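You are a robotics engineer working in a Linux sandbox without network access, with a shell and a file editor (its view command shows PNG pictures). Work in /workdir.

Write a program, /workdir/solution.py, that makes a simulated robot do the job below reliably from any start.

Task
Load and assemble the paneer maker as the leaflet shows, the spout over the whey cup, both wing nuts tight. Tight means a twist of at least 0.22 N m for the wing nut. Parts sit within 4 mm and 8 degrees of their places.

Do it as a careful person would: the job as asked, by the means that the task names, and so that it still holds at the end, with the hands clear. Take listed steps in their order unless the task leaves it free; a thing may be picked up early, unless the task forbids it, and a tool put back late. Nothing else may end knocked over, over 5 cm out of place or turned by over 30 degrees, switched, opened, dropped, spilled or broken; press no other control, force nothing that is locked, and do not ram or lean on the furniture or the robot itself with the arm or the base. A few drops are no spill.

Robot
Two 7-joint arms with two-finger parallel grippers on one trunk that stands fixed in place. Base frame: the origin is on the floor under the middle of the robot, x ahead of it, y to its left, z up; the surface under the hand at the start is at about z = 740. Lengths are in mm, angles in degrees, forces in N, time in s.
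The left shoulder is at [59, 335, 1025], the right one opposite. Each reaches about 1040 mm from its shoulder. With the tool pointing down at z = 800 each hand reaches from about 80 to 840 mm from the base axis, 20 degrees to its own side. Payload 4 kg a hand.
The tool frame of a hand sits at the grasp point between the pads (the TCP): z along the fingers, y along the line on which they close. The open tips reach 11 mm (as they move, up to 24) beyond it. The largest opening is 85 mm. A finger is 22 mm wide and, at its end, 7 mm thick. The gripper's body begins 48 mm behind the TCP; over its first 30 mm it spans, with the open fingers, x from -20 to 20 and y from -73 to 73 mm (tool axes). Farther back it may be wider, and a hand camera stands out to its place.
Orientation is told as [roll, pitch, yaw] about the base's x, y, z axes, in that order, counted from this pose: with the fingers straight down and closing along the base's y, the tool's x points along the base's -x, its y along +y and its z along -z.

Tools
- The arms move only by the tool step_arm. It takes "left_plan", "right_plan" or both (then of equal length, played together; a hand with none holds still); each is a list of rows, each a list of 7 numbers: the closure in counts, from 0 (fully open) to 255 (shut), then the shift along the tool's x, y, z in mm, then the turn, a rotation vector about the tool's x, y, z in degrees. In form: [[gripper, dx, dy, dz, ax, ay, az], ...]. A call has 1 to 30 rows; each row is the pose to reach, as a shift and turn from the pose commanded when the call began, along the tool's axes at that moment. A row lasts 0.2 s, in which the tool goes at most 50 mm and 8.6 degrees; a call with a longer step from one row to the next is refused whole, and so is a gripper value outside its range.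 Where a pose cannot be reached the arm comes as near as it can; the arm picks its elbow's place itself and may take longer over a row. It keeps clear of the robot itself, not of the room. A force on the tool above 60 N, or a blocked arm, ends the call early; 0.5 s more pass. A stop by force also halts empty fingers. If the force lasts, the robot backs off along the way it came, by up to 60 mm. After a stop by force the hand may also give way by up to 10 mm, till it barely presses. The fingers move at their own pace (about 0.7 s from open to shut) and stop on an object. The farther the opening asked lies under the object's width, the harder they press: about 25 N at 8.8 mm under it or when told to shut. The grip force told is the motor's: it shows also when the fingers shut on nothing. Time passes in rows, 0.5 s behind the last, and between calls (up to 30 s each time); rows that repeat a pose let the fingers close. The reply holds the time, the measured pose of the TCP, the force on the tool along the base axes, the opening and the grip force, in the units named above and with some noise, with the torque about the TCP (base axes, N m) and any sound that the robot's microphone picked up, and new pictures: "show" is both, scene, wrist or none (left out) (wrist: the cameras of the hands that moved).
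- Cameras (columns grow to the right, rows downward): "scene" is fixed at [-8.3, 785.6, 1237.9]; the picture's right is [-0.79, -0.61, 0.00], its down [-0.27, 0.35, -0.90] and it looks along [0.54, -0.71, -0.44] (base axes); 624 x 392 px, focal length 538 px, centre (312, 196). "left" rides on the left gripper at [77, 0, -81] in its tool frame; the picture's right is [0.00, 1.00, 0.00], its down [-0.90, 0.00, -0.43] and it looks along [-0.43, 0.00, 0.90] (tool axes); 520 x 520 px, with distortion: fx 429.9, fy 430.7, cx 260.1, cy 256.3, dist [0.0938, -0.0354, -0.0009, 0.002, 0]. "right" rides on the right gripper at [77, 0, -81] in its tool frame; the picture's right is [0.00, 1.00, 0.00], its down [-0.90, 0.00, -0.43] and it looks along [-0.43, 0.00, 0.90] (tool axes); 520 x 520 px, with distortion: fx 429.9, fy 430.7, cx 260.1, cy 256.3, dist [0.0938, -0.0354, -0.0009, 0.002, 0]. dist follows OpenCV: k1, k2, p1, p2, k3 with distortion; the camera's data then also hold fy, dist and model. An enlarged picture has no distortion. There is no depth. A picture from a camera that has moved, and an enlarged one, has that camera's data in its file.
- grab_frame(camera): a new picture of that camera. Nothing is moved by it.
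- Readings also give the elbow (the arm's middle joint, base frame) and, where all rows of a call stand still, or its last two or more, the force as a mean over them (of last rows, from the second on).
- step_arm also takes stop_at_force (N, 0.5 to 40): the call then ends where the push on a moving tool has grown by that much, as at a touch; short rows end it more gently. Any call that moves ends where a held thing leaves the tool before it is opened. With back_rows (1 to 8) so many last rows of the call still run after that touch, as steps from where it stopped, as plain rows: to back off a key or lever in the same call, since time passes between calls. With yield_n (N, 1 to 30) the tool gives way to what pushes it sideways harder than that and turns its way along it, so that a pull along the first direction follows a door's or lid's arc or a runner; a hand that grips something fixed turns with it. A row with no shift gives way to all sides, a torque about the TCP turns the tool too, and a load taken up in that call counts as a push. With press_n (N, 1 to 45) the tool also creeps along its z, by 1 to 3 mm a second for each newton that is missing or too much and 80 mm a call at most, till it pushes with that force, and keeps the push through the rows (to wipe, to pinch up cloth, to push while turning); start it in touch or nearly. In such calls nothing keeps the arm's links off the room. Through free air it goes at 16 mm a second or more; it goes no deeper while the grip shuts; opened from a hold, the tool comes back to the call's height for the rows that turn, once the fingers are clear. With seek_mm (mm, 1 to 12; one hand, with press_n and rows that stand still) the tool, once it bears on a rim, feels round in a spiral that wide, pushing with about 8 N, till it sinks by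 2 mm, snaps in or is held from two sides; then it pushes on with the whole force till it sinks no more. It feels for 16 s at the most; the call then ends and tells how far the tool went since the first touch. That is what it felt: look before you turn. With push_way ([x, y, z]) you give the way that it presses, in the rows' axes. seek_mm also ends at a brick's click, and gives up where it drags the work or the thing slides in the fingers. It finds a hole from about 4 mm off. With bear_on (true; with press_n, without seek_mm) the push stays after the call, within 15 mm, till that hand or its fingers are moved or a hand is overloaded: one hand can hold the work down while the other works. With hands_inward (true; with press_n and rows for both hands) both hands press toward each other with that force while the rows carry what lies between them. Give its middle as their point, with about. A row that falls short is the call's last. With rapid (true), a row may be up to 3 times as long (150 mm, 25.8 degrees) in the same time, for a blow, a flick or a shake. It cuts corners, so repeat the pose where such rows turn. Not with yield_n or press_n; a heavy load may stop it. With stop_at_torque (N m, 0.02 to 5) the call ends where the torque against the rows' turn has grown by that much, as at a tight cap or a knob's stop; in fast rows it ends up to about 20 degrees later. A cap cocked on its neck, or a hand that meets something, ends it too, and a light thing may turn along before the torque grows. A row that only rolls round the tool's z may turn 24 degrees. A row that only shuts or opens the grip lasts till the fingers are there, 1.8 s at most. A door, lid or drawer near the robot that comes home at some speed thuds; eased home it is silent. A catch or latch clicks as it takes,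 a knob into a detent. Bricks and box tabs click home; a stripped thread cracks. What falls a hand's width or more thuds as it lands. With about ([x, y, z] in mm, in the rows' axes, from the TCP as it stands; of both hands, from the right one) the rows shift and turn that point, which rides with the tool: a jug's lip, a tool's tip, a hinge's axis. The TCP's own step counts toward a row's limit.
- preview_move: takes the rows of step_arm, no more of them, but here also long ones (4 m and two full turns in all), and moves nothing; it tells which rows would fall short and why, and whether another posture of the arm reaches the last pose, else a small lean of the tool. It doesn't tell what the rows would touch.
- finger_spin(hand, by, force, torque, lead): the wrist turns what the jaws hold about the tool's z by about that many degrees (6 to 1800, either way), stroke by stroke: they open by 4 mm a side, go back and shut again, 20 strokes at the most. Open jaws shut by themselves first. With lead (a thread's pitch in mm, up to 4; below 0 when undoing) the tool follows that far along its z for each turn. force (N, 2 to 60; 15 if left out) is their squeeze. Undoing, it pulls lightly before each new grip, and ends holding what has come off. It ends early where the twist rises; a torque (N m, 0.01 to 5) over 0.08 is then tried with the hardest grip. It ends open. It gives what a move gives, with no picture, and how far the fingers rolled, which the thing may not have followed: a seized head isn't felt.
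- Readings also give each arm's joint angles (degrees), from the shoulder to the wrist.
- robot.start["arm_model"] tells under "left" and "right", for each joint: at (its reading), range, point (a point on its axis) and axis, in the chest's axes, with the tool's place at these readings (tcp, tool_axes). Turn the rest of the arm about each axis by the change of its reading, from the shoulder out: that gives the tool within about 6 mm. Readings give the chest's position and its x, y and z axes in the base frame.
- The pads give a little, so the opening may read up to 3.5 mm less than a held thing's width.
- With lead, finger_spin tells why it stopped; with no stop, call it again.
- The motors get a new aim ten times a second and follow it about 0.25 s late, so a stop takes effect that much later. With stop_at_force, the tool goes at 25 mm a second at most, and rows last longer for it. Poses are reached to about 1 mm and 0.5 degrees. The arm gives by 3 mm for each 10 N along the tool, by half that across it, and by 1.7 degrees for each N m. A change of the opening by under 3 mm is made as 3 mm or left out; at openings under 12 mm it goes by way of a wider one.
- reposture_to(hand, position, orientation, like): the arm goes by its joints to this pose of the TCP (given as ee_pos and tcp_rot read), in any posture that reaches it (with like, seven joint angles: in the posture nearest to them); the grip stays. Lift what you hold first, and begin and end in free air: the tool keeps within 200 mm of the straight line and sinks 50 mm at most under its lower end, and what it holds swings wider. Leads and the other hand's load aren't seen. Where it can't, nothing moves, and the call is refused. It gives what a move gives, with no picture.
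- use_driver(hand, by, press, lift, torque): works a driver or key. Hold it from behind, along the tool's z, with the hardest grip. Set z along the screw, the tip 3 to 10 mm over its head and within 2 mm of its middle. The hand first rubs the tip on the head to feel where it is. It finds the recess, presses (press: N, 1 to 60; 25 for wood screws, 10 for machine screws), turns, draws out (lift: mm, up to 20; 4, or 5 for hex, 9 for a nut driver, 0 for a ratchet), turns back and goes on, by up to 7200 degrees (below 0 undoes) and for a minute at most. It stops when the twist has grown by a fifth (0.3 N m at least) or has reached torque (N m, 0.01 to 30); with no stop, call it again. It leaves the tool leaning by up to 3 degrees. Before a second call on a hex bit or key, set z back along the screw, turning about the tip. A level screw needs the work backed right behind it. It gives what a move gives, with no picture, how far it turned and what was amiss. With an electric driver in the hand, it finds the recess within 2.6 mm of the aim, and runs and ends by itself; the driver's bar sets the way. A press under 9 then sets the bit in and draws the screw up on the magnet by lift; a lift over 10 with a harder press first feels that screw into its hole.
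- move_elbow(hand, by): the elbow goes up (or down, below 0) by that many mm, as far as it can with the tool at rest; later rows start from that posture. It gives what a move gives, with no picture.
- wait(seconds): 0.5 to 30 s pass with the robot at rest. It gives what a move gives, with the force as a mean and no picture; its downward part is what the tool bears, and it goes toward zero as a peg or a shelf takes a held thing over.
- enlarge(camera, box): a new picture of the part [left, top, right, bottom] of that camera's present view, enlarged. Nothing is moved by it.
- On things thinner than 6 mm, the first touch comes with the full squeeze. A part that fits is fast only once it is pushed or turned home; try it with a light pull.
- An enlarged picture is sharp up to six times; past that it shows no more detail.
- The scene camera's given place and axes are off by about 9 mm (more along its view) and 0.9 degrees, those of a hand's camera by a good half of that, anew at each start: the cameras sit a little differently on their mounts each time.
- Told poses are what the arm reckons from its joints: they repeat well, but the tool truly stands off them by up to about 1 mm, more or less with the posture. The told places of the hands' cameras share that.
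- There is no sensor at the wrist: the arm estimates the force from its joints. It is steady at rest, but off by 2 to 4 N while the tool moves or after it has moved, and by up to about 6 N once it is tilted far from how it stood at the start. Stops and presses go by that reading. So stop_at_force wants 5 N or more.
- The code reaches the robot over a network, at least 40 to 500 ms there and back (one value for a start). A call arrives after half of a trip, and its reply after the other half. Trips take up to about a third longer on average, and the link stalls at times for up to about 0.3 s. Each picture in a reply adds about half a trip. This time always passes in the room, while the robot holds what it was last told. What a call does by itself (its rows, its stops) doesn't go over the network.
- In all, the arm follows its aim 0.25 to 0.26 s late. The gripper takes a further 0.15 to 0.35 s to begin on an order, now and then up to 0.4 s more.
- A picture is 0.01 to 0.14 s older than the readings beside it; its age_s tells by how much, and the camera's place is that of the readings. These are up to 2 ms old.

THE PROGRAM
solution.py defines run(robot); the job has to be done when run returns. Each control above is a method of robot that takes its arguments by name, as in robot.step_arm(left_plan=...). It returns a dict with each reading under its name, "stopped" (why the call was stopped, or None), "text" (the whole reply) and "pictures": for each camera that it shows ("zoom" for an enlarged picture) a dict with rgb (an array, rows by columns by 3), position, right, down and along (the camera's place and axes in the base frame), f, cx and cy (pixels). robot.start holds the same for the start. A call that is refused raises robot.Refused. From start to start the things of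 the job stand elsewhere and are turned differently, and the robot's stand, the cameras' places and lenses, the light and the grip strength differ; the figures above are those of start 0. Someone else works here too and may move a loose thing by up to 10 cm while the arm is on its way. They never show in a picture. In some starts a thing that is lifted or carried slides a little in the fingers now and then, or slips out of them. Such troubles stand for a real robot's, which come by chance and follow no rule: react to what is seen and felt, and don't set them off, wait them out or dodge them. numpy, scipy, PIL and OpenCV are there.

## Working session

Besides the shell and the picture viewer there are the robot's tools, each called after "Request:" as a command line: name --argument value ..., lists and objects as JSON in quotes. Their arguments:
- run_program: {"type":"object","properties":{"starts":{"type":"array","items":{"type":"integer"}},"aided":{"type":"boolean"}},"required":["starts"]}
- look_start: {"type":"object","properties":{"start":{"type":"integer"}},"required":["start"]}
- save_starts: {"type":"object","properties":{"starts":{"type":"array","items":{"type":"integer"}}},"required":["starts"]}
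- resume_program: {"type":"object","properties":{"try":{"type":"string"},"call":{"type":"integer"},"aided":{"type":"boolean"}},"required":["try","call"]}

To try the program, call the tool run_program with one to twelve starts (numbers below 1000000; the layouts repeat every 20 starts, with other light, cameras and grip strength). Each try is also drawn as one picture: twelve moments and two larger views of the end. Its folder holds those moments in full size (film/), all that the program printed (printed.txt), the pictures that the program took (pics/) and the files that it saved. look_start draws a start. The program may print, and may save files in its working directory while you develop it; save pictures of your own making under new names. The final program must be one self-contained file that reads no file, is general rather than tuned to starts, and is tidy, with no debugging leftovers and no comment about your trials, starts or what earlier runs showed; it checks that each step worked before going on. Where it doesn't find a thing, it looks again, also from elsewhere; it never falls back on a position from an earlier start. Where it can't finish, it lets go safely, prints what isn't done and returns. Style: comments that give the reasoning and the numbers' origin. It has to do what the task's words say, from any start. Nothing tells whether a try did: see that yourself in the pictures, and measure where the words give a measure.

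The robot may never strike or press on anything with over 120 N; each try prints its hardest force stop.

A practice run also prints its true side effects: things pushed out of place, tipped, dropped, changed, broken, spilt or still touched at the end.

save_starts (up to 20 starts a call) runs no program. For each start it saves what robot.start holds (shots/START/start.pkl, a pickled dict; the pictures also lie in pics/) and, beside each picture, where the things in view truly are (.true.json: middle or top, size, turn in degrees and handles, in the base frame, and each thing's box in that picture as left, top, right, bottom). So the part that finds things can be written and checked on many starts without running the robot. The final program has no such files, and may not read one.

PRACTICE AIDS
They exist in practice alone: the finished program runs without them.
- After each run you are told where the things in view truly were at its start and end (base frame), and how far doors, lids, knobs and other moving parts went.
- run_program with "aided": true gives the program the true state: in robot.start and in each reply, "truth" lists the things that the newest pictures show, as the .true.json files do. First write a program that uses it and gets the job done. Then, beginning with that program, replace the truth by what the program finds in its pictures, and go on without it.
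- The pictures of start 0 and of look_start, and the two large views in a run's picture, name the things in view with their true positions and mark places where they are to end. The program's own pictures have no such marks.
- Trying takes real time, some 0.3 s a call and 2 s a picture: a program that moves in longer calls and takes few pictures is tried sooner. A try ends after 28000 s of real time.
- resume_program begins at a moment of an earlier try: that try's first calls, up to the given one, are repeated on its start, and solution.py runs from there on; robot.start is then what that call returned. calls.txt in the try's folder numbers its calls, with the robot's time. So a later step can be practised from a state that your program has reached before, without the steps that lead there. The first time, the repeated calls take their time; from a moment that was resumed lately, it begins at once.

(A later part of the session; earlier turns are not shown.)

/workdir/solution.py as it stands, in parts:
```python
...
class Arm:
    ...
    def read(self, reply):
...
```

```bash
cd /workdir && ls src dev tmp | head -120 && cat build.sh && wc -l src/*.py && ./build.sh dev/rec.py dev/tr.py && python -c "import ast;ast.parse(open('solution.py').read());print('ok')" && tail -30 solution.py
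```

```text
dev:
cal0.py
data0.py
lib.py
mini.py
par.py
rec.py
st.py
t1.py
t2.py
t3.py
tr.py
x0.py
x1.py
x2.py
x3.py
x4.py
x5.py
x6.py
x7.py
x8.py

src:
00_head.py
05_shapes.py
07_parts.py
10_view.py
15_search.py
20_arm.py
30_calib.py
40_bench.py
50_plan.py
60_worker.py
65_nuts.py
70_job.py

tmp:
T_bar.pkl
T_base.pkl
T_dish.pkl
T_follower.pkl
T_nut.pkl
a.png
a.py
a.txt
b.png
b.py
b.txt
c.py
cal_006_start0.pkl
cal_006_start6.pkl
cal_007_start1.pkl
cal_007_start10.pkl
cal_007_start2.pkl
cal_007_start3.pkl
cal_007_start4.pkl
cal_007_start5.pkl
cal_007_start7.pkl
cal_007_start8.pkl
cal_007_start9.pkl
cal_008_start11.pkl
cal_008_start12.pkl
cal_008_start13.pkl
cal_008_start14.pkl
cal_008_start15.pkl
cal_008_start16.pkl
cal_008_start17.pkl
cal_008_start18.pkl
cal_008_start19.pkl
calls.sh
cands.pkl
cands2.pkl
d.py
e.py
e1.py
e2.py
e3.py
e30.py
e31.py
e32.py
e4.py
e_009_start0_left.pkl
e_010_start0_right.pkl
ed.py
fk.py
k.py
m.png
mc.py
mkmulti.sh
mkstate.sh
mont.py
o.png
offs.py
p.py
plan_off.py
prof
q1.py
q2.py
q3.py
q4.py
row.py
scenes0.png
scenes1.png
show.sh
slips.py
sq.py
src_022
src_028
src_029
src_030
t1.py
t10.py
t11.py
t12.py
t13.py
t14.py
t15.py
t16.py
t17.py
t2.py
#!/bin/bash
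# build.sh [dev files...]
cd /workdir; cat src/*.py "$@" > solution.py; python3 -m py_compile solution.py
    98 src/00_head.py
   239 src/05_shapes.py
    93 src/07_parts.py
   176 src/10_view.py
   139 src/15_search.py
   211 src/20_arm.py
   126 src/30_calib.py
   167 src/40_bench.py
   179 src/50_plan.py
   293 src/60_worker.py
    87 src/65_nuts.py
   339 src/70_job.py
  2147 total
ok
        t=v['seen'];d=inverse(s.bench.base.pose)@t.pose;P(s.worker.side,'s=%.2f'%t.score,t.pose[:3,3],'moved',d[:3,3],'%.2f'%heading(d[:,0]))
        if v['views']:_save(what,v['views'],[t],'%.2f'%t.score)
    elif what=='plan' and not v['plan'].grip: p=v['plan'];P(p.worker.side,'cost %.1f'%p.cost,'DRAG',(p.release-p.grasp)[:3,3],'tilt %.0f'%(180-tilt_of(p.grasp)))
    elif what=='plan':
        p=v['plan'];P(p.worker.side,'cost %.1f'%p.cost,'ANYHOW' if not p.place else 'direct' if p.place.on_base else 'ASIDE','side%d'%p.grip.ask*(p.grip not in GRIPS.values()),'H',inverse(p.style)[:3,3],'lean %.0f'%(180-tilt_of(p.style)),'tilts %.0f %.0f'%(180-tilt_of(p.grasp),180-tilt_of(p.release)),'sweep',p.sweep)
    elif what=='pregrasp': t=v['seen'];P('s=%.2f'%t.score,t.middle-v['part'].middle,'q',s.joints.round());_save(what,[v['view']],[t],'%.2f'%t.score)
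    elif what=='grip': P('left %.1f'%v['left'],'w',s.opening,'g',s.squeeze,'miss',(s.pose-v['grasp'])[:3,3],'F',s.force)
    elif what=='hold':
        t=v['seen'];T=v['view'].tool;a,b=v['squashed'],inverse(T)@t.pose
        P(t.shape.name,'s=%.2f'%t.score,'d',carry(b,t.shape.middle)-carry(a,t.shape.middle),'r',turn_vector(b@inverse(a)));_save(what,[v['view']],[t],'%.2f'%t.score)
    elif what=='goal':
        t=v['seen'];P('s=',*['%.2f'%x.score for x in t],'d(tool)',turn((heading(s.worker.pose[:,1])+90)*EZ)[:3,:3].T@v['moved'],'q',s.worker.joints.round());_save(what,v['views'],t+s.worker.load(s.worker.pose))
    elif what=='mark': P('s=%.2f'%v['seen'].score,'moved',v['seen'].middle-v['mark'].middle,'at',(inverse(s.bench.base.pose)@v['seen'].pose)[:3,3])
    elif what=='lower': P(v['nudge'],'left %.1f'%v['left'],'of',v['entry'],'miss',(s.pose-v['release'])[:3,3],'F',s.force,(s.stopped or '')[:18])
    elif what=='inspect': t=v['seen'];P(t.shape.name,'s=%.2f'%t.score,'off',(inverse(s.bench.goal(v['place']))@t.pose)[:3,3],'tilt %.1f'%tilt_of(t.pose));_save(what,v['close'],[t],'%.2f'%t.score)
    elif what=='nut': t=v['nut'];P('s=%.2f'%t.score,t.pose[:3,3]-TABLE*EZ,'h %.0f'%heading(t.pose[:,0]),v['worker'].joints[[2,6]]);_save(what,[v['view']],[t])
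    elif what=='step':
        i=PLACES.index(v['place']) if v['place'] else len(PLACES);P('=====',i,v['place'] and v['place'].kind.name)
        open('states.txt','a').write(repr((i,R.n,_state(s)))+'\n')
    else: P(v.get('note'))
    if what=='pic': _save(v['name'],v['views'],v['things'])
_run=run
def _wrap(f):
    def g(robot):
        out=sys.stdout;sys.stdout=open('out.txt','w',buffering=1);_R[0]=Rec(robot)
        try: f(_R[0])
        except Exception: traceback.print_exc(file=sys.stdout)
        sys.stdout=out;L=open('out.txt').read().strip().split('\n');print(sum('Trying again' in l for l in L),'retries;',L[-1][:150])
    return g
run=_wrap(_run)
```

Request:
run_program --starts '[80,88,91,93,94,99,81,87,84,90]'

```text
start 80: the program ran to its end; ended at 1524 s after 830 calls; force stops 0; side effects: none; picture: runs/034_start80/film.png
truly, at the start (base frame, mm): paneer maker base middle [468.0, 32.0, 846.0], turned 169.0 degrees; drip dish middle [606.0, 411.0, 759.0], turned -40.0 degrees; whey cup middle [344.0, -166.0, 762.0], turned 71.0 degrees; drain disc middle [378.0, 370.0, 754.0], turned 103.0 degrees; cake of curd middle [474.0, 343.0, 758.0], turned -72.0 degrees; drain disc middle [474.0, 450.0, 754.0], turned -84.0 degrees; cake of curd middle [369.0, 218.0, 758.0], turned 9.0 degrees; cheese hoop middle [561.0, 238.0, 781.0], turned 23.0 degrees; follower middle [451.0, 232.0, 768.0], turned 13.0 degrees; press bar middle [580.0, -236.0, 757.0], turned -76.0 degrees; spring seat middle [319.0, -354.0, 750.0], turned 89.0 degrees; press spring middle [399.0, -175.0, 765.0], turned 130.0 degrees; thick washer middle [477.0, -172.0, 752.0], turned 149.0 degrees; spring seat middle [464.0, -231.0, 754.0], turned -19.0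 degrees; press spring middle [512.0, -289.0, 765.0], turned 164.0 degrees; thick washer middle [510.0, -348.0, 752.0], turned -173.0 degrees
truly, at the end (base frame, mm): paneer maker base middle [468.0, 32.0, 846.0], turned 169.0 degrees; drip dish middle [466.0, 19.0, 798.0], turned 169.0 degrees; whey cup middle [478.0, 89.0, 774.0], turned -49.0 degrees; drain disc middle [463.0, 8.0, 798.0], turned 33.0 degrees; cake of curd middle [464.0, 9.0, 810.0], turned -143.0 degrees; drain disc middle [463.0, 8.0, 822.0], turned -143.0 degrees; cake of curd middle [463.0, 8.0, 834.0], turned -11.0 degrees; cheese hoop middle [463.0, 9.0, 825.0], turned -8.0 degrees; follower middle [462.0, 8.0, 860.0], turned -14.0 degrees; press bar middle [464.0, 8.0, 886.0], turned -11.0 degrees; spring seat middle [543.0, -7.0, 897.0], turned 37.0 degrees; press spring middle [385.0, 21.0, 916.0], turned 102.0 degrees; thick washer middle [541.0, -7.0, 933.0], turned 145.0 degrees; spring seat middle [385.0, 23.0, 897.0], turned 22.0 degrees; press spring middle [542.0, -7.0, 916.0], turned -177.0 degrees; thick washer middle [385.0, 22.0, 933.0], turned -126.0 degrees
0 retries; The paneer maker is loaded and assembled, and both wing nuts are tight.

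start 88: the program ran to its end; ended at 1617 s after 755 calls; force stops 0; side effects: none; picture: runs/034_start88/film.png
truly, at the start (base frame, mm): paneer maker base middle [427.0, -3.0, 846.0], turned -11.0 degrees; drip dish middle [609.0, 386.0, 758.0], turned -92.0 degrees; whey cup middle [457.0, -330.0, 762.0], turned -90.0 degrees; drain disc middle [334.0, 264.0, 754.0], turned -177.0 degrees; cake of curd middle [373.0, 458.0, 758.0], turned 83.0 degrees; drain disc middle [336.0, 350.0, 753.0], turned -141.0 degrees; cake of curd middle [580.0, 297.0, 758.0], turned 89.0 degrees; cheese hoop middle [456.0, 457.0, 781.0], turned -16.0 degrees; follower middle [411.0, 217.0, 768.0], turned 50.0 degrees; press bar middle [519.0, -355.0, 757.0], turned -92.0 degrees; spring seat middle [454.0, -187.0, 754.0], turned -1.0 degrees; press spring middle [331.0, -183.0, 765.0], turned 159.0 degrees; thick washer middle [598.0, -186.0, 752.0], turned 116.0 degrees; spring seat middle [520.0, -180.0, 754.0], turned -150.0 degrees; press spring middle [623.0, -312.0, 748.0], turned -95.0 degrees; thick washer middle [394.0, -208.0, 752.0], turned -24.0 degrees
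truly, at the end (base frame, mm): paneer maker base middle [427.0, -3.0, 846.0], turned -11.0 degrees; drip dish middle [431.0, 11.0, 798.0], turned -10.0 degrees; whey cup middle [416.0, -59.0, 774.0], turned -35.0 degrees; cake of curd middle [434.0, 22.0, 834.0], turned 16.0 degrees; cake of curd middle [434.0, 21.0, 810.0], turned 22.0 degrees; cheese hoop middle [434.0, 22.0, 825.0], turned -76.0 degrees; follower middle [434.0, 22.0, 860.0], turned 25.0 degrees; press bar middle [433.0, 22.0, 886.0], turned -11.0 degrees; spring seat middle [354.0, 37.0, 897.0], turned -64.0 degrees; press spring middle [355.0, 38.0, 916.0], turned 93.0 degrees; thick washer middle [354.0, 38.0, 933.0], turned 137.0 degrees; spring seat middle [511.0, 7.0, 897.0], turned -135.0 degrees; press spring middle [511.0, 6.0, 916.0], turned 85.0 degrees; thick washer middle [511.0, 7.0, 933.0], turned 53.0 degrees; wing nut middle [299.0, -344.0, 750.0], turned -108.0 degrees; wing nut middle [511.0, 6.0, 953.0], turned -148.0 degrees
10 retries; Stopped, as the wing nut could not be fitted. Not done: fitting a wing nut, tightening a wing nut, tightening a wing nut.

start 91: the program ran to its end; ended at 1559 s after 855 calls; force stops 0; side effects: none; picture: runs/034_start91/film.png
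truly, at the start (base frame, mm): paneer maker base middle [552.0, 2.0, 846.0], turned 156.0 degrees; drip dish middle [671.0, 330.0, 756.0], turned -153.0 degrees; whey cup middle [515.0, -341.0, 762.0], turned 8.0 degrees; drain disc middle [508.0, 376.0, 754.0], turned -154.0 degrees; cake of curd middle [372.0, 258.0, 757.0], turned -101.0 degrees; drain disc middle [369.0, 154.0, 753.0], turned -11.0 degrees; cake of curd middle [497.0, 275.0, 758.0], turned -92.0 degrees; cheese hoop middle [601.0, 187.0, 781.0], turned -106.0 degrees; follower middle [455.0, 195.0, 768.0], turned -92.0 degrees; press bar middle [612.0, -310.0, 757.0], turned -90.0 degrees; spring seat middle [480.0, -266.0, 754.0], turned 68.0 degrees; press spring middle [386.0, -400.0, 765.0], turned -86.0 degrees; thick washer middle [425.0, -262.0, 752.0], turned -178.0 degrees; spring seat middle [656.0, -380.0, 754.0], turned 9.0 degrees; press spring middle [362.0, -296.0, 755.0], turned 19.0 degrees; thick washer middle [506.0, -225.0, 752.0], turned 91.0 degrees
truly, at the end (base frame, mm): paneer maker base middle [552.0, 2.0, 846.0], turned 156.0 degrees; drip dish middle [548.0, -11.0, 798.0], turned 155.0 degrees; whey cup middle [576.0, 55.0, 774.0], turned 48.0 degrees; drain disc middle [542.0, -22.0, 822.0], turned 142.0 degrees; cake of curd middle [544.0, -22.0, 834.0], turned -14.0 degrees; cake of curd middle [543.0, -23.0, 810.0], turned -166.0 degrees; cheese hoop middle [542.0, -23.0, 825.0], turned -149.0 degrees; follower middle [543.0, -23.0, 860.0], turned -128.0 degrees; press bar middle [543.0, -21.0, 886.0], turned 155.0 degrees; spring seat middle [470.0, 13.0, 897.0], turned 100.0 degrees; press spring middle [615.0, -54.0, 916.0], turned -93.0 degrees;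 thick washer middle [615.0, -54.0, 933.0], turned 161.0 degrees; spring seat middle [615.0, -54.0, 897.0], turned 52.0 degrees; press spring middle [470.0, 12.0, 916.0], turned -3.0 degrees; thick washer middle [470.0, 13.0, 933.0], turned 117.0 degrees; wing nut middle [615.0, -54.0, 946.0], turned 131.0 degrees
1 retries; The paneer maker is loaded and assembled, and both wing nuts are tight.

start 93: the program ran to its end; ended at 1737 s after 828 calls; force stops 0; side effects: none; picture: runs/034_start93/film.png
truly, at the start (base frame, mm): paneer maker base middle [541.0, -29.0, 846.0], turned 69.0 degrees; drip dish middle [597.0, 368.0, 758.0], turned -59.0 degrees; whey cup middle [557.0, -380.0, 762.0], turned -90.0 degrees; drain disc middle [435.0, 366.0, 752.0], turned -2.0 degrees; cake of curd middle [577.0, 255.0, 758.0], turned -91.0 degrees; drain disc middle [430.0, 292.0, 752.0], turned -168.0 degrees; cake of curd middle [556.0, 164.0, 758.0], turned 153.0 degrees; cheese hoop middle [664.0, 209.0, 781.0], turned -161.0 degrees; follower middle [415.0, 209.0, 764.0], turned 110.0 degrees; press bar middle [686.0, -360.0, 757.0], turned 85.0 degrees; spring seat middle [409.0, -243.0, 744.0], turned -100.0 degrees; press spring middle [505.0, -222.0, 765.0], turned -144.0 degrees; thick washer middle [508.0, -339.0, 752.0], turned 125.0 degrees; spring seat middle [444.0, -384.0, 754.0], turned -21.0 degrees; press spring middle [523.0, -293.0, 765.0], turned -44.0 degrees; thick washer middle [611.0, -395.0, 752.0], turned -40.0 degrees
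truly, at the end (base frame, mm): paneer maker base middle [541.0, -29.0, 846.0], turned 69.0 degrees; drip dish middle [527.0, -24.0, 798.0], turned 68.0 degrees; whey cup middle [596.0, -49.0, 774.0], turned -61.0 degrees; drain disc middle [518.0, -21.0, 822.0], turned -106.0 degrees; cake of curd middle [517.0, -20.0, 834.0], turned -137.0 degrees; drain disc middle [517.0, -19.0, 798.0], turned -2.0 degrees; cake of curd middle [517.0, -20.0, 810.0], turned 113.0 degrees; cheese hoop middle [518.0, -20.0, 825.0], turned 155.0 degrees; follower middle [518.0, -20.0, 860.0], turned 155.0 degrees; press bar middle [518.0, -20.0, 886.0], turned 69.0 degrees; spring seat middle [547.0, 55.0, 897.0], turned -162.0 degrees; press spring middle [490.0, -95.0, 916.0], turned -126.0 degrees; thick washer middle [547.0, 55.0, 933.0], turned 162.0 degrees; spring seat middle [490.0, -94.0, 897.0], turned 20.0 degrees; press spring middle [546.0, 54.0, 916.0], turned -34.0 degrees; thick washer middle [489.0, -95.0, 933.0], turned -3.0 degrees
2 retries; The paneer maker is loaded and assembled, and both wing nuts are tight.

start 94: the program ran to its end; ended at 1624 s after 862 calls; force stops 0; side effects: none; picture: runs/034_start94/film.png
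truly, at the start (base frame, mm): paneer maker base middle [577.0, 16.0, 846.0], turned 149.0 degrees; drip dish middle [703.0, 452.0, 755.0], turned 149.0 degrees; whey cup middle [413.0, -170.0, 758.0], turned 108.0 degrees; drain disc middle [571.0, 212.0, 754.0], turned -56.0 degrees; cake of curd middle [537.0, 424.0, 758.0], turned 33.0 degrees; drain disc middle [469.0, 346.0, 754.0], turned -101.0 degrees; cake of curd middle [548.0, 331.0, 758.0], turned -101.0 degrees; cheese hoop middle [684.0, 271.0, 781.0], turned 110.0 degrees; follower middle [458.0, 229.0, 768.0], turned -106.0 degrees; press bar middle [662.0, -260.0, 757.0], turned -90.0 degrees; spring seat middle [520.0, -166.0, 754.0], turned 149.0 degrees; press spring middle [412.0, -291.0, 755.0], turned -131.0 degrees; thick washer middle [413.0, -235.0, 742.0], turned 34.0 degrees; spring seat middle [545.0, -232.0, 754.0], turned -23.0 degrees; press spring middle [615.0, -194.0, 765.0], turned -86.0 degrees; thick washer middle [713.0, -180.0, 749.0], turned 93.0 degrees
truly, at the end (base frame, mm): paneer maker base middle [577.0, 16.0, 846.0], turned 149.0 degrees; drip dish middle [571.0, 4.0, 798.0], turned 148.0 degrees; whey cup middle [607.0, 65.0, 774.0], turned 105.0 degrees; drain disc middle [565.0, -6.0, 798.0], turned -14.0 degrees; cake of curd middle [566.0, -6.0, 834.0], turned -36.0 degrees; drain disc middle [565.0, -6.0, 822.0], turned 148.0 degrees; cake of curd middle [566.0, -6.0, 810.0], turned -72.0 degrees; cheese hoop middle [565.0, -5.0, 825.0], turned 57.0 degrees; follower middle [565.0, -5.0, 860.0], turned -152.0 degrees; press bar middle [565.0, -6.0, 886.0], turned 148.0 degrees; spring seat middle [633.0, -47.0, 897.0], turned 155.0 degrees; press spring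 middle [496.0, 37.0, 916.0], turned -163.0 degrees; thick washer middle [496.0, 37.0, 933.0], turned -2.0 degrees; spring seat middle [496.0, 36.0, 897.0], turned 5.0 degrees; press spring middle [634.0, -47.0, 916.0], turned 36.0 degrees; thick washer middle [633.0, -47.0, 933.0], turned 153.0 degrees
3 retries; The paneer maker is loaded and assembled, and both wing nuts are tight.

start 99: the program ran to its end; ended at 1630 s after 810 calls; force stops 0; side effects: none; picture: runs/034_start99/film.png
truly, at the start (base frame, mm): paneer maker base middle [538.0, -50.0, 846.0], turned 83.0 degrees; drip dish middle [608.0, 388.0, 758.0], turned -14.0 degrees; whey cup middle [505.0, -329.0, 762.0], turned -173.0 degrees; drain disc middle [411.0, 361.0, 754.0], turned 139.0 degrees; cake of curd middle [372.0, 134.0, 755.0], turned 31.0 degrees; drain disc middle [404.0, 280.0, 754.0], turned 9.0 degrees; cake of curd middle [659.0, 240.0, 756.0], turned 128.0 degrees; cheese hoop middle [599.0, 141.0, 778.0], turned 3.0 degrees; follower middle [502.0, 220.0, 768.0], turned 18.0 degrees; press bar middle [663.0, -397.0, 756.0], turned -106.0 degrees; spring seat middle [518.0, -388.0, 754.0], turned -161.0 degrees; press spring middle [542.0, -230.0, 765.0], turned -133.0 degrees; thick washer middle [561.0, -352.0, 752.0], turned -174.0 degrees; spring seat middle [363.0, -390.0, 744.0], turned -6.0 degrees; press spring middle [366.0, -218.0, 755.0], turned -159.0 degrees; thick washer middle [443.0, -287.0, 752.0], turned 154.0 degrees
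truly, at the end (base frame, mm): paneer maker base middle [538.0, -50.0, 846.0], turned 83.0 degrees; drip dish middle [524.0, -49.0, 798.0], turned 83.0 degrees; whey cup middle [596.0, -57.0, 774.0], turned -144.0 degrees; drain disc middle [513.0, -48.0, 798.0], turned 65.0 degrees; cake of curd middle [514.0, -48.0, 834.0], turned 92.0 degrees; cheese hoop middle [513.0, -48.0, 825.0], turned -8.0 degrees; follower middle [512.0, -49.0, 860.0], turned -3.0 degrees; press bar middle [513.0, -47.0, 886.0], turned -97.0 degrees; spring seat middle [523.0, 32.0, 897.0], turned -120.0 degrees; press spring middle [503.0, -125.0, 916.0], turned -89.0 degrees; thick washer middle [523.0, 33.0, 933.0], turned -136.0 degrees; spring seat middle [504.0, -126.0, 897.0], turned 23.0 degrees; press spring middle [523.0, 33.0, 916.0], turned 135.0 degrees; thick washer middle [504.0, -125.0, 933.0], turned -179.0 degrees; wing nut middle [504.0, -126.0, 946.0], turned 134.0 degrees; wing nut middle [523.0, 33.0, 946.0], turned -163.0 degrees
1 retries; The paneer maker is loaded and assembled, and both wing nuts are tight.

start 81: the program ran to its end; ended at 1529 s after 831 calls; force stops 0; side effects: none; picture: runs/034_start81/film.png
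truly, at the start (base frame, mm): paneer maker base middle [418.0, 60.0, 846.0], turned 1.0 degrees; drip dish middle [595.0, 480.0, 756.0], turned 167.0 degrees; whey cup middle [314.0, -235.0, 759.0], turned 173.0 degrees; drain disc middle [322.0, 485.0, 751.0], turned -46.0 degrees; cake of curd middle [422.0, 456.0, 758.0], turned -154.0 degrees; drain disc middle [365.0, 356.0, 754.0], turned -95.0 degrees; cake of curd middle [326.0, 270.0, 758.0], turned 175.0 degrees; cheese hoop middle [593.0, 268.0, 781.0], turned 122.0 degrees; follower middle [437.0, 268.0, 768.0], turned 151.0 degrees; press bar middle [562.0, -210.0, 757.0], turned -90.0 degrees; spring seat middle [405.0, -129.0, 754.0], turned -76.0 degrees; press spring middle [630.0, -167.0, 748.0], turned 104.0 degrees; thick washer middle [502.0, -177.0, 752.0], turned 11.0 degrees; spring seat middle [437.0, -292.0, 754.0], turned -35.0 degrees; press spring middle [338.0, -163.0, 765.0], turned 47.0 degrees; thick washer middle [377.0, -261.0, 752.0], turned -70.0 degrees
truly, at the end (base frame, mm): paneer maker base middle [418.0, 61.0, 846.0], turned 1.0 degrees; drip dish middle [419.0, 75.0, 798.0], turned 1.0 degrees; whey cup middle [418.0, 2.0, 774.0], turned 103.0 degrees; drain disc middle [420.0, 85.0, 822.0], turned -126.0 degrees; cake of curd middle [419.0, 85.0, 810.0], turned 57.0 degrees; drain disc middle [419.0, 85.0, 798.0], turned -160.0 degrees; cake of curd middle [420.0, 85.0, 834.0], turned 151.0 degrees; cheese hoop middle [419.0, 86.0, 825.0], turned 89.0 degrees; follower middle [420.0, 86.0, 860.0], turned 124.0 degrees; press bar middle [417.0, 85.0, 886.0], turned 1.0 degrees; spring seat middle [497.0, 87.0, 897.0], turned -66.0 degrees; press spring middle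 [498.0, 86.0, 916.0], turned -180.0 degrees; spring seat middle [338.0, 84.0, 897.0], turned -70.0 degrees; press spring middle [338.0, 85.0, 916.0], turned -7.0 degrees; thick washer middle [338.0, 84.0, 933.0], turned -115.0 degrees; wing nut middle [498.0, 87.0, 946.0], turned 7.0 degrees
1 retries; The paneer maker is loaded and assembled, and both wing nuts are tight.

start 87: the program ran to its end; ended at 2088 s after 914 calls; force stops 0; side effects: none; picture: runs/034_start87/film.png
truly, at the start (base frame, mm): paneer maker base middle [654.0, 106.0, 846.0], turned 89.0 degrees; drip dish middle [605.0, 502.0, 758.0], turned 16.0 degrees; whey cup middle [642.0, -259.0, 762.0], turned 5.0 degrees; drain disc middle [477.0, 493.0, 751.0], turned 14.0 degrees; cake of curd middle [478.0, 393.0, 755.0], turned -108.0 degrees; drain disc middle [497.0, 265.0, 754.0], turned 134.0 degrees; cake of curd middle [611.0, 394.0, 758.0], turned -88.0 degrees; cheese hoop middle [744.0, 329.0, 781.0], turned -36.0 degrees; follower middle [613.0, 284.0, 768.0], turned 90.0 degrees; press bar middle [730.0, -163.0, 757.0], turned -71.0 degrees; spring seat middle [487.0, -121.0, 754.0], turned 40.0 degrees; press spring middle [488.0, -282.0, 765.0], turned 120.0 degrees; thick washer middle [759.0, -297.0, 751.0], turned 44.0 degrees; spring seat middle [650.0, -195.0, 754.0], turned -154.0 degrees; press spring middle [609.0, -190.0, 765.0], turned -97.0 degrees; thick washer middle [462.0, -208.0, 742.0], turned -9.0 degrees
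truly, at the end (base frame, mm): paneer maker base middle [653.0, 106.0, 846.0], turned 89.0 degrees; drip dish middle [640.0, 106.0, 798.0], turned 90.0 degrees; whey cup middle [711.0, 105.0, 774.0], turned -48.0 degrees; cake of curd middle [630.0, 105.0, 834.0], turned -171.0 degrees; drain disc middle [630.0, 106.0, 822.0], turned 152.0 degrees; cake of curd middle [630.0, 106.0, 810.0], turned -59.0 degrees; cheese hoop middle [629.0, 106.0, 825.0], turned -75.0 degrees; follower middle [630.0, 105.0, 860.0], turned 65.0 degrees; press bar middle [629.0, 107.0, 886.0], turned 89.0 degrees; spring seat middle [630.0, 187.0, 897.0], turned 69.0 degrees; press spring middle [630.0, 187.0, 916.0], turned -128.0 degrees; thick washer middle [628.0, 26.0, 933.0], turned -174.0 degrees; spring seat middle [627.0, 27.0, 897.0], turned 4.0 degrees; press spring middle [628.0, 27.0, 916.0], turned 148.0 degrees; wing nut middle [627.0, 26.0, 946.0], turned 172.0 degrees; wing nut middle [630.0, 186.0, 946.0], turned 142.0 degrees
1 retries; The paneer maker is loaded and assembled, and both wing nuts are tight.

start 84: the program ran to its end; ended at 1040 s after 553 calls; force stops 0; side effects: none; picture: runs/034_start84/film.png
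truly, at the start (base frame, mm): paneer maker base middle [645.0, 73.0, 846.0], turned -1.0 degrees; drip dish middle [815.0, 496.0, 758.0], turned -8.0 degrees; whey cup middle [638.0, -278.0, 762.0], turned -171.0 degrees; drain disc middle [773.0, 246.0, 751.0], turned -45.0 degrees; cake of curd middle [669.0, 465.0, 758.0], turned -90.0 degrees; drain disc middle [557.0, 375.0, 754.0], turned -94.0 degrees; cake of curd middle [533.0, 247.0, 754.0], turned 24.0 degrees; cheese hoop middle [756.0, 379.0, 781.0], turned -113.0 degrees; follower middle [591.0, 486.0, 768.0], turned -142.0 degrees; press bar middle [798.0, -241.0, 757.0], turned 86.0 degrees; spring seat middle [724.0, -266.0, 754.0], turned -55.0 degrees; press spring middle [567.0, -125.0, 765.0], turned -90.0 degrees; thick washer middle [567.0, -248.0, 752.0], turned -132.0 degrees; spring seat middle [701.0, -173.0, 754.0], turned 167.0 degrees; press spring middle [539.0, -162.0, 765.0], turned 102.0 degrees; thick washer middle [701.0, -120.0, 752.0], turned 91.0 degrees
truly, at the end (base frame, mm): paneer maker base middle [644.0, 73.0, 846.0], turned -1.0 degrees; drip dish middle [815.0, 496.0, 758.0], turned -8.0 degrees; whey cup middle [606.0, -175.0, 762.0], turned -163.0 degrees; drain disc middle [773.0, 246.0, 751.0], turned -45.0 degrees; cake of curd middle [669.0, 465.0, 758.0], turned -90.0 degrees; drain disc middle [557.0, 375.0, 754.0], turned -94.0 degrees; cake of curd middle [533.0, 247.0, 754.0], turned 24.0 degrees; cheese hoop middle [756.0, 379.0, 781.0], turned -113.0 degrees; follower middle [591.0, 486.0, 768.0], turned -142.0 degrees; press bar middle [798.0, -241.0, 757.0], turned 86.0 degrees; spring seat middle [724.0, -266.0, 754.0], turned -55.0 degrees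; press spring middle [567.0, -125.0, 765.0], turned -90.0 degrees; thick washer middle [567.0, -248.0, 752.0], turned -132.0 degrees; spring seat middle [701.0, -173.0, 754.0], turned 167.0 degrees; press spring middle [539.0, -162.0, 765.0], turned 102.0 degrees; thick washer middle [701.0, -120.0, 752.0], turned 91.0 degrees
11 retries; Stopped, as the whey cup could not be fitted. Not done: fitting a whey cup, fitting a drip dish, fitting a drain disc, fitting a cake of curd, fitting

start 90: the program ran to its end; ended at 224 s after 108 calls; force stops 0; side effects: none; picture: runs/034_start90/film.png
truly, at the start (base frame, mm): paneer maker base middle [595.0, -44.0, 846.0], turned -18.0 degrees; drip dish middle [737.0, 305.0, 758.0], turned -96.0 degrees; whey cup middle [607.0, -380.0, 762.0], turned -90.0 degrees; drain disc middle [484.0, 399.0, 750.0], turned 135.0 degrees; cake of curd middle [615.0, 412.0, 755.0], turned 48.0 degrees; drain disc middle [491.0, 307.0, 754.0], turned 157.0 degrees; cake of curd middle [598.0, 277.0, 758.0], turned -102.0 degrees; cheese hoop middle [731.0, 192.0, 781.0], turned -178.0 degrees; follower middle [517.0, 228.0, 768.0], turned -101.0 degrees; press bar middle [712.0, -310.0, 757.0], turned -90.0 degrees; spring seat middle [761.0, -262.0, 752.0], turned -179.0 degrees; press spring middle [544.0, -223.0, 765.0], turned 55.0 degrees; thick washer middle [458.0, -279.0, 742.0], turned 172.0 degrees; spring seat middle [562.0, -318.0, 754.0], turned -160.0 degrees; press spring middle [644.0, -314.0, 765.0], turned -80.0 degrees; thick washer middle [655.0, -241.0, 752.0], turned 13.0 degrees
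truly, at the end (base frame, mm): paneer maker base middle [595.0, -44.0, 846.0], turned -18.0 degrees; drip dish middle [737.0, 305.0, 758.0], turned -96.0 degrees; whey cup middle [607.0, -380.0, 762.0], turned -90.0 degrees; drain disc middle [484.0, 399.0, 750.0], turned 135.0 degrees; cake of curd middle [615.0, 412.0, 755.0], turned 48.0 degrees; drain disc middle [491.0, 307.0, 754.0], turned 157.0 degrees; cake of curd middle [598.0, 277.0, 758.0], turned -102.0 degrees; cheese hoop middle [731.0, 192.0, 781.0], turned -178.0 degrees; follower middle [517.0, 228.0, 768.0], turned -101.0 degrees; press bar middle [712.0, -310.0, 757.0], turned -90.0 degrees; spring seat middle [761.0, -262.0, 752.0], turned -179.0 degrees; press spring middle [544.0, -223.0, 765.0], turned 55.0 degrees; thick washer middle [458.0, -279.0, 742.0], turned 172.0 degrees; spring seat middle [562.0, -318.0, 754.0], turned -160.0 degrees; press spring middle [644.0, -314.0, 765.0], turned -80.0 degrees; thick washer middle [655.0, -241.0, 752.0], turned 13.0 degrees
0 retries; Stopped, as the spring board is nowhere to be seen. Not done: fitting a whey cup, fitting a drip dish, fitting a drain disc, fitting a cake of curd, f
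```

```bash
cd /workdir && cat tmp/why.sh && tmp/why.sh 034 | cut -c1-200 | head -70; echo; cut -c1-200 runs/034_start90/out.txt | tail -20; ls runs/034_start90 | head -20
```

```text
#!/bin/bash
for d in runs/$1_start*; do echo "${d#runs/}: $(grep -E '^(Trying|FAILED|Stopped|The hand|[A-Za-z]*Error)' $d/out.txt | sed -E 's/Trying again: (the )?//; s/\.$//' | cut -c1-70 | uniq -c | sed -E 's/^ +1 //; s/^ +//' | tr '\n' ';')"; done
034_start80: 
034_start81: cake of curd is not in the fingers;
034_start84: whey cup does not go into its place;whey cup does not sit right;whey cup does not go into its place;whey cup is not in the fingers;7 whey cup is not where it seemed to be;Stopped, as the 
034_start87: fingers met something 8 mm short of the thick washer;
034_start88: 6 wing nut is not where it seemed to be;no wing nut is to be seen;3 wing nut is not where it seemed to be;Stopped, as the wing nut could not be fitted. Not done: fitting a wing;
034_start90: Stopped, as the spring board is nowhere to be seen. Not done: fitting ;
034_start91: elbow would touch the wall;
034_start93: drip dish is not in the fingers;wing nut is not in the fingers;
034_start94: drain disc is no longer where it was;drain disc is not where it seemed to be;cake of curd is not in the fingers;
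034_start99: jaws closed to 15 mm, which is not the spring seat;

[54 t139 c10] fixture base s=0.34 [610.4   3.1 846. ] tilt 0 base s=0.02 [325.7  20.7 846. ] tilt 0
[54 t139 c10] fixture curd board s=0.35 [619. 276. 745.] tilt 0 curd board s=0.28 [564.4 468.3 745. ] tilt 0
[54 t139 c11] fixture spring board s=0.13 [284.1 283.6 751. ] tilt 0 spring board s=0.05 [366.7 534.6 751. ] tilt 0
[72 t168 c12] fixture spring board s=0.14 [282.3 251.9 751. ] tilt 0 spring board s=0.14 [283.  -49.1 751. ] tilt 0
[90 t195 c12] fixture spring board s=0.10 [282.5 565.6 751. ] tilt 0 spring board s=0.08 [282.2  65.1 751. ] tilt 0
[108 t224 c13] fixture spring board s=0.13 [282.2 226.8 751. ] tilt 0 spring board s=0.07 [282.2  67.8 751. ] tilt 0
Stopped, as the spring board is nowhere to be seen. Not done: fitting a whey cup, fitting a drip dish, fitting a drain disc, fitting a cake of curd, fitting a drain disc, fitting a cake of curd, fitti
calls.txt
calls_full.txt
film
film.png
out.txt
pics
printed.txt
solution.py
views.pkl
```

```bash
cd /workdir && cat src/70_job.py
```

```text
# ---------------------------------------------------------------- the job

ATTEMPTS = 12
EASY = 14      # plans that cost more than this hold the part badly, or pass close by other things
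SPOT = Shape(Tube(100, 0, 1))      # a patch of the table to look at


class Job:
    """The leaflet's steps, done by one arm at a time."""

    def __init__(self, robot):
        self.bench = Bench()
        self.workers = [Worker(robot, side, self.bench) for side in ("left", "right")]
        self.worker = self.workers[0]
        self.base_seen_by = None
        self.tight_nuts = 0
        self.drags = collections.Counter()      # by the place that the part was meant for

    def engage(self, worker):
        if worker is not self.worker:
            self.worker.park()
            self.worker = worker
        return worker

    def nearest_worker(self, point):
        return min(self.workers, key=lambda worker: length((point - worker.shoulder)[:2]) - 80 * (worker is self.worker))

    # -------- finding things

    def set_up(self):
        for worker in self.workers:
            worker.move(shift(0, 0, 1120 - worker.pose[2, 3]) @ worker.pose, 40)
            worker.reposture(worker.parking)
        points, views = [], []
        for worker in self.workers:
            points.append(calibrate(worker))
            views += self.overview(worker, 0)
        self.bench.leaflet = leaflet_from(np.vstack(points))
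        self.bench.base = self.find_fixture(BASE, views)
        self.bench.boards = [self.find_fixture(kind, views) for kind in LAID_OUT]
        self.bench.place_wall()
        for board in self.bench.boards:
            self.survey(board.middle, LAID_OUT[board.shape], spilt=False)

    def overview(self, worker, aside):
        """Pictures of an arm's half of the table, from above all that stands there."""
        poses = [aimed_at(np.array([x + aside, worker.sign * (y - aside), TABLE]), (0, worker.sign * slant, -1), 450, 180)
                 for y, slant in ((120, 0), (380, 0.12)) for x in (640, 420)]
        views = [worker.look() for pose in poses if worker.reposture(pose)]
        worker.reposture(worker.parking)
        return views

    def find_fixture(self, kind, views):
        """The base or a board in the overview, or else in new ones from other places."""
        def under_eye(places, view):
            away = np.array([np.linalg.norm(places - other.eye, axis=1) for other in views])
            return away[views.index(view)] < away.min(0) + 12

        for aside in (50, -50, 90, None):
            found = [thing for thing in sightings(kind, kind.rests, TABLE, views, self.bench.blockers(), under_eye)
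                     if kind is BASE or thing.gap([self.bench.base]) > -5]
            trace("fixture", locals())
            if found and found[0].score > SEEN:
                return found[0]
            if aside:
                views = [view for worker in self.workers for view in self.overview(worker, aside)]
        raise Setback(f"the {kind.name} is nowhere to be seen")

    def survey(self, middle, kinds, spilt):
        """Look for parts round a point of the table; if they may have been spilt, in any pose."""
        bench, worker = self.bench, self.engage(self.nearest_worker(middle))
        views = []
        for _ in worker.tour(Thing(SPOT, shift(*middle[:2], TABLE + BOARD_THICKNESS)), 440):
            views += [worker.look()] + (worker.look_in_quarters() if min(kind.radius for kind in kinds) < 25 else [])
        for index, board in enumerate(bench.boards):
            if length((board.middle - middle)[:2]) < 100:
                seen = checked(board, views, bench.blockers(), 6)
                bench.boards[index] = seen if seen.score > SEEN else board
        others = [bench.leaflet, bench.base, *bench.fitted.values()]
        found = []
        for kind, (height, bears) in itertools.product(kinds, bench.floors()[:None if spilt else 1]):
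            found += sightings(kind, kind.rests + kind.spills * spilt, height, views, others,
                               lambda places, view: (np.abs(places - middle)[:, :2].max(1) < 210) & bears(places))
        bench.take_stock(found)
        trace("survey", locals())

    def find(self, kind):
        """A loose part of this kind, first one that lies in the way on the base. A missing one is looked for
        where it was last; if none at all is known, the search widens."""
        def known(least):
            return [part for part in bench.loose if part.shape is kind and part.score > least]

        bench = self.bench
        last = [(doubt.middle, bench.wanted(kind)) for doubt in bench.doubts if doubt.shape is kind][-1:]
        own, other = (board.middle for board in sorted(bench.boards, key=lambda board: kind not in LAID_OUT[board.shape]))
        wider = [own, bench.base.middle, other, own + 150 * unit(own - other), other + 150 * unit(other - own),
                 own + 150 * EX, other + 150 * EX]
        for spot, enough in last + [(spot, 1) for spot in wider]:
            if len(known(SEEN)) < enough and all(length((spot - done)[:2]) > 70 for done in bench.searched):
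                bench.searched.append(spot)
                self.survey(spot, [kind], spilt=True)
        if not known(GLIMPSED):
            bench.searched = []
            raise Setback(f"no {kind.name} is to be seen")
        return max(known(GLIMPSED), key=lambda part: part.score + (part.gap([bench.base, *bench.fitted.values()]) < 2))

    def examine(self, part):
        """Look closely at a loose part from two sides, and put it on record as seen."""
        bench, worker = self.bench, self.worker
        views = [worker.look([part], 18) for _ in worker.tour(part)]
        seen = right_way_up(recognise(part, views, bench.blockers(part)))
        trace("examine", locals())
        bench.loose.remove(part)
        sure = SEEN * (1.5 if part.shape is NUT else 1)      # other steel things can pass for half a nut
        if seen.score < sure or seen.gap(bench.firm) < -9 or seen.gap(bench.things()) > 5:
            raise Lost(f"the {part.shape.name} is not where it seemed to be", part)
        bench.loose.append(seen)
        return seen

    def measure_base(self, views=(), close=()):
        """Measure the base with the arm at work. It stands loose, so it may have shifted, a little or far."""
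        bench, worker = self.bench, self.worker
        seen = checked(bench.base, views, bench.blockers(bench.base), 6)
        for distance in (300, 440):
            if seen.score > SEEN:
                break
            views = [worker.look() for _ in worker.tour(bench.base, distance)]
            seen = checked(bench.base, views, bench.blockers(bench.base), 10)
            if seen.score <= SEEN:
                seen = best_of([seen, *sightings(BASE, BASE.rests, TABLE, views, [bench.leaflet], lambda places, view: True)])
        trace("base", locals())
        if seen.score <= SEEN:
            raise Setback("the base is nowhere to be seen")
        bench.move_base(seen)
        bench.move_base(checked(seen, views, bench.blockers(seen), 2.5))
        for place in (AT_RING, AT_PINS):
            mark = bench.marks.setdefault(place, Thing(place.kind, bench.goal(place)))
            others = bench.blockers(bench.base)
            for pair in filter(None, (close, views)):
                if all(view.shows(mark.skin, others).mean() > 0.6 for view in pair):
                    seen = fit(mark, pair, others, 2, (1, 1, 1, 0.01, 0.01, 0.01))
                    bench.marks[place] = seen if seen.score > SEEN else mark
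                    trace("mark", locals())
                    break
        self.base_seen_by = worker

    # -------- fitting a part

    def plans(self, part, place, workers):
        """What to do with a part, the best first, and None where a way fails: take it to its place, else to a
        spot where it can be taken better, else slide it free, else get hold of it anyhow."""
        def cheapest(planner, *details, some=workers):
            plans = [planner(worker, *details) for worker in some]
            return min(filter(None, plans), key=lambda plan: plan.cost + 1.5 * (plan.worker is not self.worker), default=None)

        def by_way_of(spots, grip):
            for spot in spots if hold(grip) else ():
                aside = cheapest(plan_transfer, part, grip, spot)
                laid = aside and Thing(kind, aside.release @ inverse(aside.style))
                onward = aside and cheapest(plan_transfer, laid, GRIPS[kind], place, some=self.workers)
                if onward and onward.cost < EASY:
                    return aside
            return None

        bench, kind = self.bench, part.shape
        hold = functools.cache(lambda grip: cheapest(plan_transfer, part, grip, None))
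        near = (bench.goal(place)[:3, 3] + part.middle + self.nearest_worker(part.middle).parking[:3, 3]) / 3
        yield cheapest(plan_transfer, part, GRIPS[kind], place)
        yield by_way_of(bench.free_spots(part, near)[:24:4], GRIPS[kind])
        if kind is NUT:
            yield by_way_of(bench.edge_spots(part, near)[:24], SIDE_GRIPS[NUT][0])
        way = way_out(bench, part, place)
        if way is not None and self.drags[place] < 4:
            yield cheapest(plan_drag, part, way)
        yield from map(hold, (*SIDE_GRIPS.get(kind, ()), GRIPS[kind]))

    def fetch(self, place):
        """Take up a part for this place. Returns where it is to go next, if anywhere in particular."""
        part = self.find(place.kind)
        worker, workers = self.nearest_worker(part.middle), self.workers
        while True:
            # The arms' frames differ by a millimetre or two, so each goes by its own pictures.
            if self.engage(worker) is not self.base_seen_by:
                self.measure_base()
            part = self.examine(part)
            if self.bench.sits(place, part):
                self.bench.loose.remove(part)
                return self.bench.count_as_fitted(place, part)
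            plan = next(filter(None, self.plans(part, place, workers)), None)
            if not plan:
                part.score /= 2      # its twin gets its turn first, which may make room
                raise Setback(f"there is no way to take the {part.shape.name}")
            trace("plan", locals())
            if plan.worker is worker:
                break
            worker, workers = plan.worker, [plan.worker]
        if plan.grip:
            worker.pick(part, plan)
        else:
            self.drags[place] += 1
            worker.drag(part, plan)
        self.bench.searched = []
        return plan.place

    def sight_goal(self, place, release):
        """With the held part over its place, measure both from where the hand stands, so that the errors of
        arm and camera cancel. Returns the goal, or None if the base is no longer there."""
        bench, worker = self.bench, self.worker
        guides, views = bench.guides(place), []
        for pose in worker.hover(place, release):
            worker.travel(pose)
            views.append(worker.look(worker.load(worker.pose) + guides, 8))
        view = views[-1]
        worker.measure_hold(view)
        if not guides:
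            return place.pose
        spread = (1, 1, 1 if place.on_post else 0.3, 0.01, 0.01, 0.01)
        seen = [fit(guide, views, bench.blockers(bench.base), 2.5, spread) for guide in guides]
        moved = np.average([new.middle - old.middle for new, old in zip(seen, guides)], 0,
                           [(new.score + 1e-3) ** 2 * view.scale_at(new.middle) ** 4 for new in seen])
        trace("goal", locals())
        return shift(moved) @ bench.goal(place) if best_of(seen).score > GLIMPSED and length(moved) < 3 else None

    def put(self, place):
        """Set the held part down at a place. Returns it as it was left."""
        worker = self.worker
        for again in range(3):
            release = plan_release(worker, worker.held, worker.grip, inverse(worker.held.pose), place)[1]
            if release is None:
                break
            goal = self.sight_goal(place, release)
            if goal is None and again:      # the guides are hidden, but the base has just been measured
                goal = self.bench.goal(place)
            if goal is not None:
                release = worker.lined_up(place, goal)
                if worker.leeway(release)[0] < -4 or crowding(worker, release, worker.held, worker.grip.width, 0.0) == np.inf:
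                    continue
                part, = worker.load(release)
                try:
                    seated = worker.lower(release, place)
                except Lost:
                    seated = True      # from right over its place it has most likely fallen in; a look will tell
                if seated:
                    worker.let_go(place.entry + LOOK_HEIGHT + 10)
                    self.bench.loose.append(part)
                    return part
            self.measure_base()
        raise Setback(f"the {place.kind.name} does not go into its place")

    def put_aside(self):
        """Lay the held part on a free spot: upright if the hand can, else as it hangs, from as low as can be."""
        bench, worker = self.bench, self.worker
        part, = worker.load(worker.pose)
        near = (worker.pose + worker.parking)[:3, 3] / 2
        for lying in [None] + [shift(0, 0, fall) @ as_it_lies(part) for fall in (0, 4, 10, 20, 40)]:
            for spot in bench.free_spots(part, near, lying)[:60:2]:
                if plan_release(worker, worker.held, worker.grip, inverse(worker.held.pose), spot)[1] is not None:
                    return self.put(spot)
        raise Setback("there is no free spot on the boards")

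    def inspect(self, place, part):
        """See that a part sits at its place, and count it as fitted if so."""
        bench, worker = self.bench, self.worker
        for _ in range(3):
            wide, close = zip(*[(worker.look(), worker.look([part, *bench.guides(place)], 10)) for _ in worker.tour(part)])
            self.measure_base(wide, close)
            seen = right_way_up(recognise(part, close, bench.blockers(part)))
            trace("inspect", locals())
            if bench.sits(place, seen):
                bench.loose.remove(part)
                bench.count_as_fitted(place, seen)
                return
        raise Setback(f"the {part.shape.name} does not sit right")

    def fit_part(self, place):
        for _ in range(ATTEMPTS):
            try:
                if self.worker.held:
                    self.put_aside()
                target = self.fetch(place)
                part = target and self.put(target)
                if target is place:
                    self.inspect(place, part)
            except Setback as why:
                print(f"Trying again: {why}.")
                if isinstance(why, Lost):
                    self.bench.doubts.append(why.part)
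            if place in self.bench.fitted:
                return
        raise Setback(f"the {place.kind.name} could not be fitted")

    def tighten(self, place):
        bench = self.bench
        for _ in range(3):
            try:
                worker = self.engage(min(self.workers, key=lambda one: length(bench.fitted[place].middle - one.shoulder)))
                self.measure_base()
                nut = bench.fitted[place]
                nut = recognise(nut, [worker.look([nut], 10) for _ in worker.tour(nut)], bench.blockers(nut))
                bench.fitted[place] = screw_down(worker, nut)
                self.tight_nuts += 1
                return
            except Setback as why:
                print(f"Trying again: {why}.")
        raise Setback("a wing nut could not be tightened")

    def do(self):
        self.set_up()
        for place in PLACES:
            trace("step", locals())
            self.fit_part(place)
        trace("step", dict(self=self, place=None))
        for place in PLACES[-2:]:
            self.tighten(place)

    def undone(self):
        return ([f"fitting a {place.kind.name}" for place in PLACES if place not in self.bench.fitted]
                + ["tightening a wing nut"] * (NUT.count - self.tight_nuts))

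    def clear_hands(self):
        """Lay down what is still held, and draw the hand back."""
        try:
            if self.worker.held:
                self.put_aside()
            self.worker.park()
        except Setback as why:
            print(f"The hand is not drawn back, as {why}.")


def run(robot):
    job = Job(robot)
    try:
        job.do()
        print("The paneer maker is loaded and assembled, and both wing nuts are tight.")
    except Setback as why:
        print(f"Stopped, as {why}. Not done: {', '.join(job.undone())}.")
    job.clear_hands()
```

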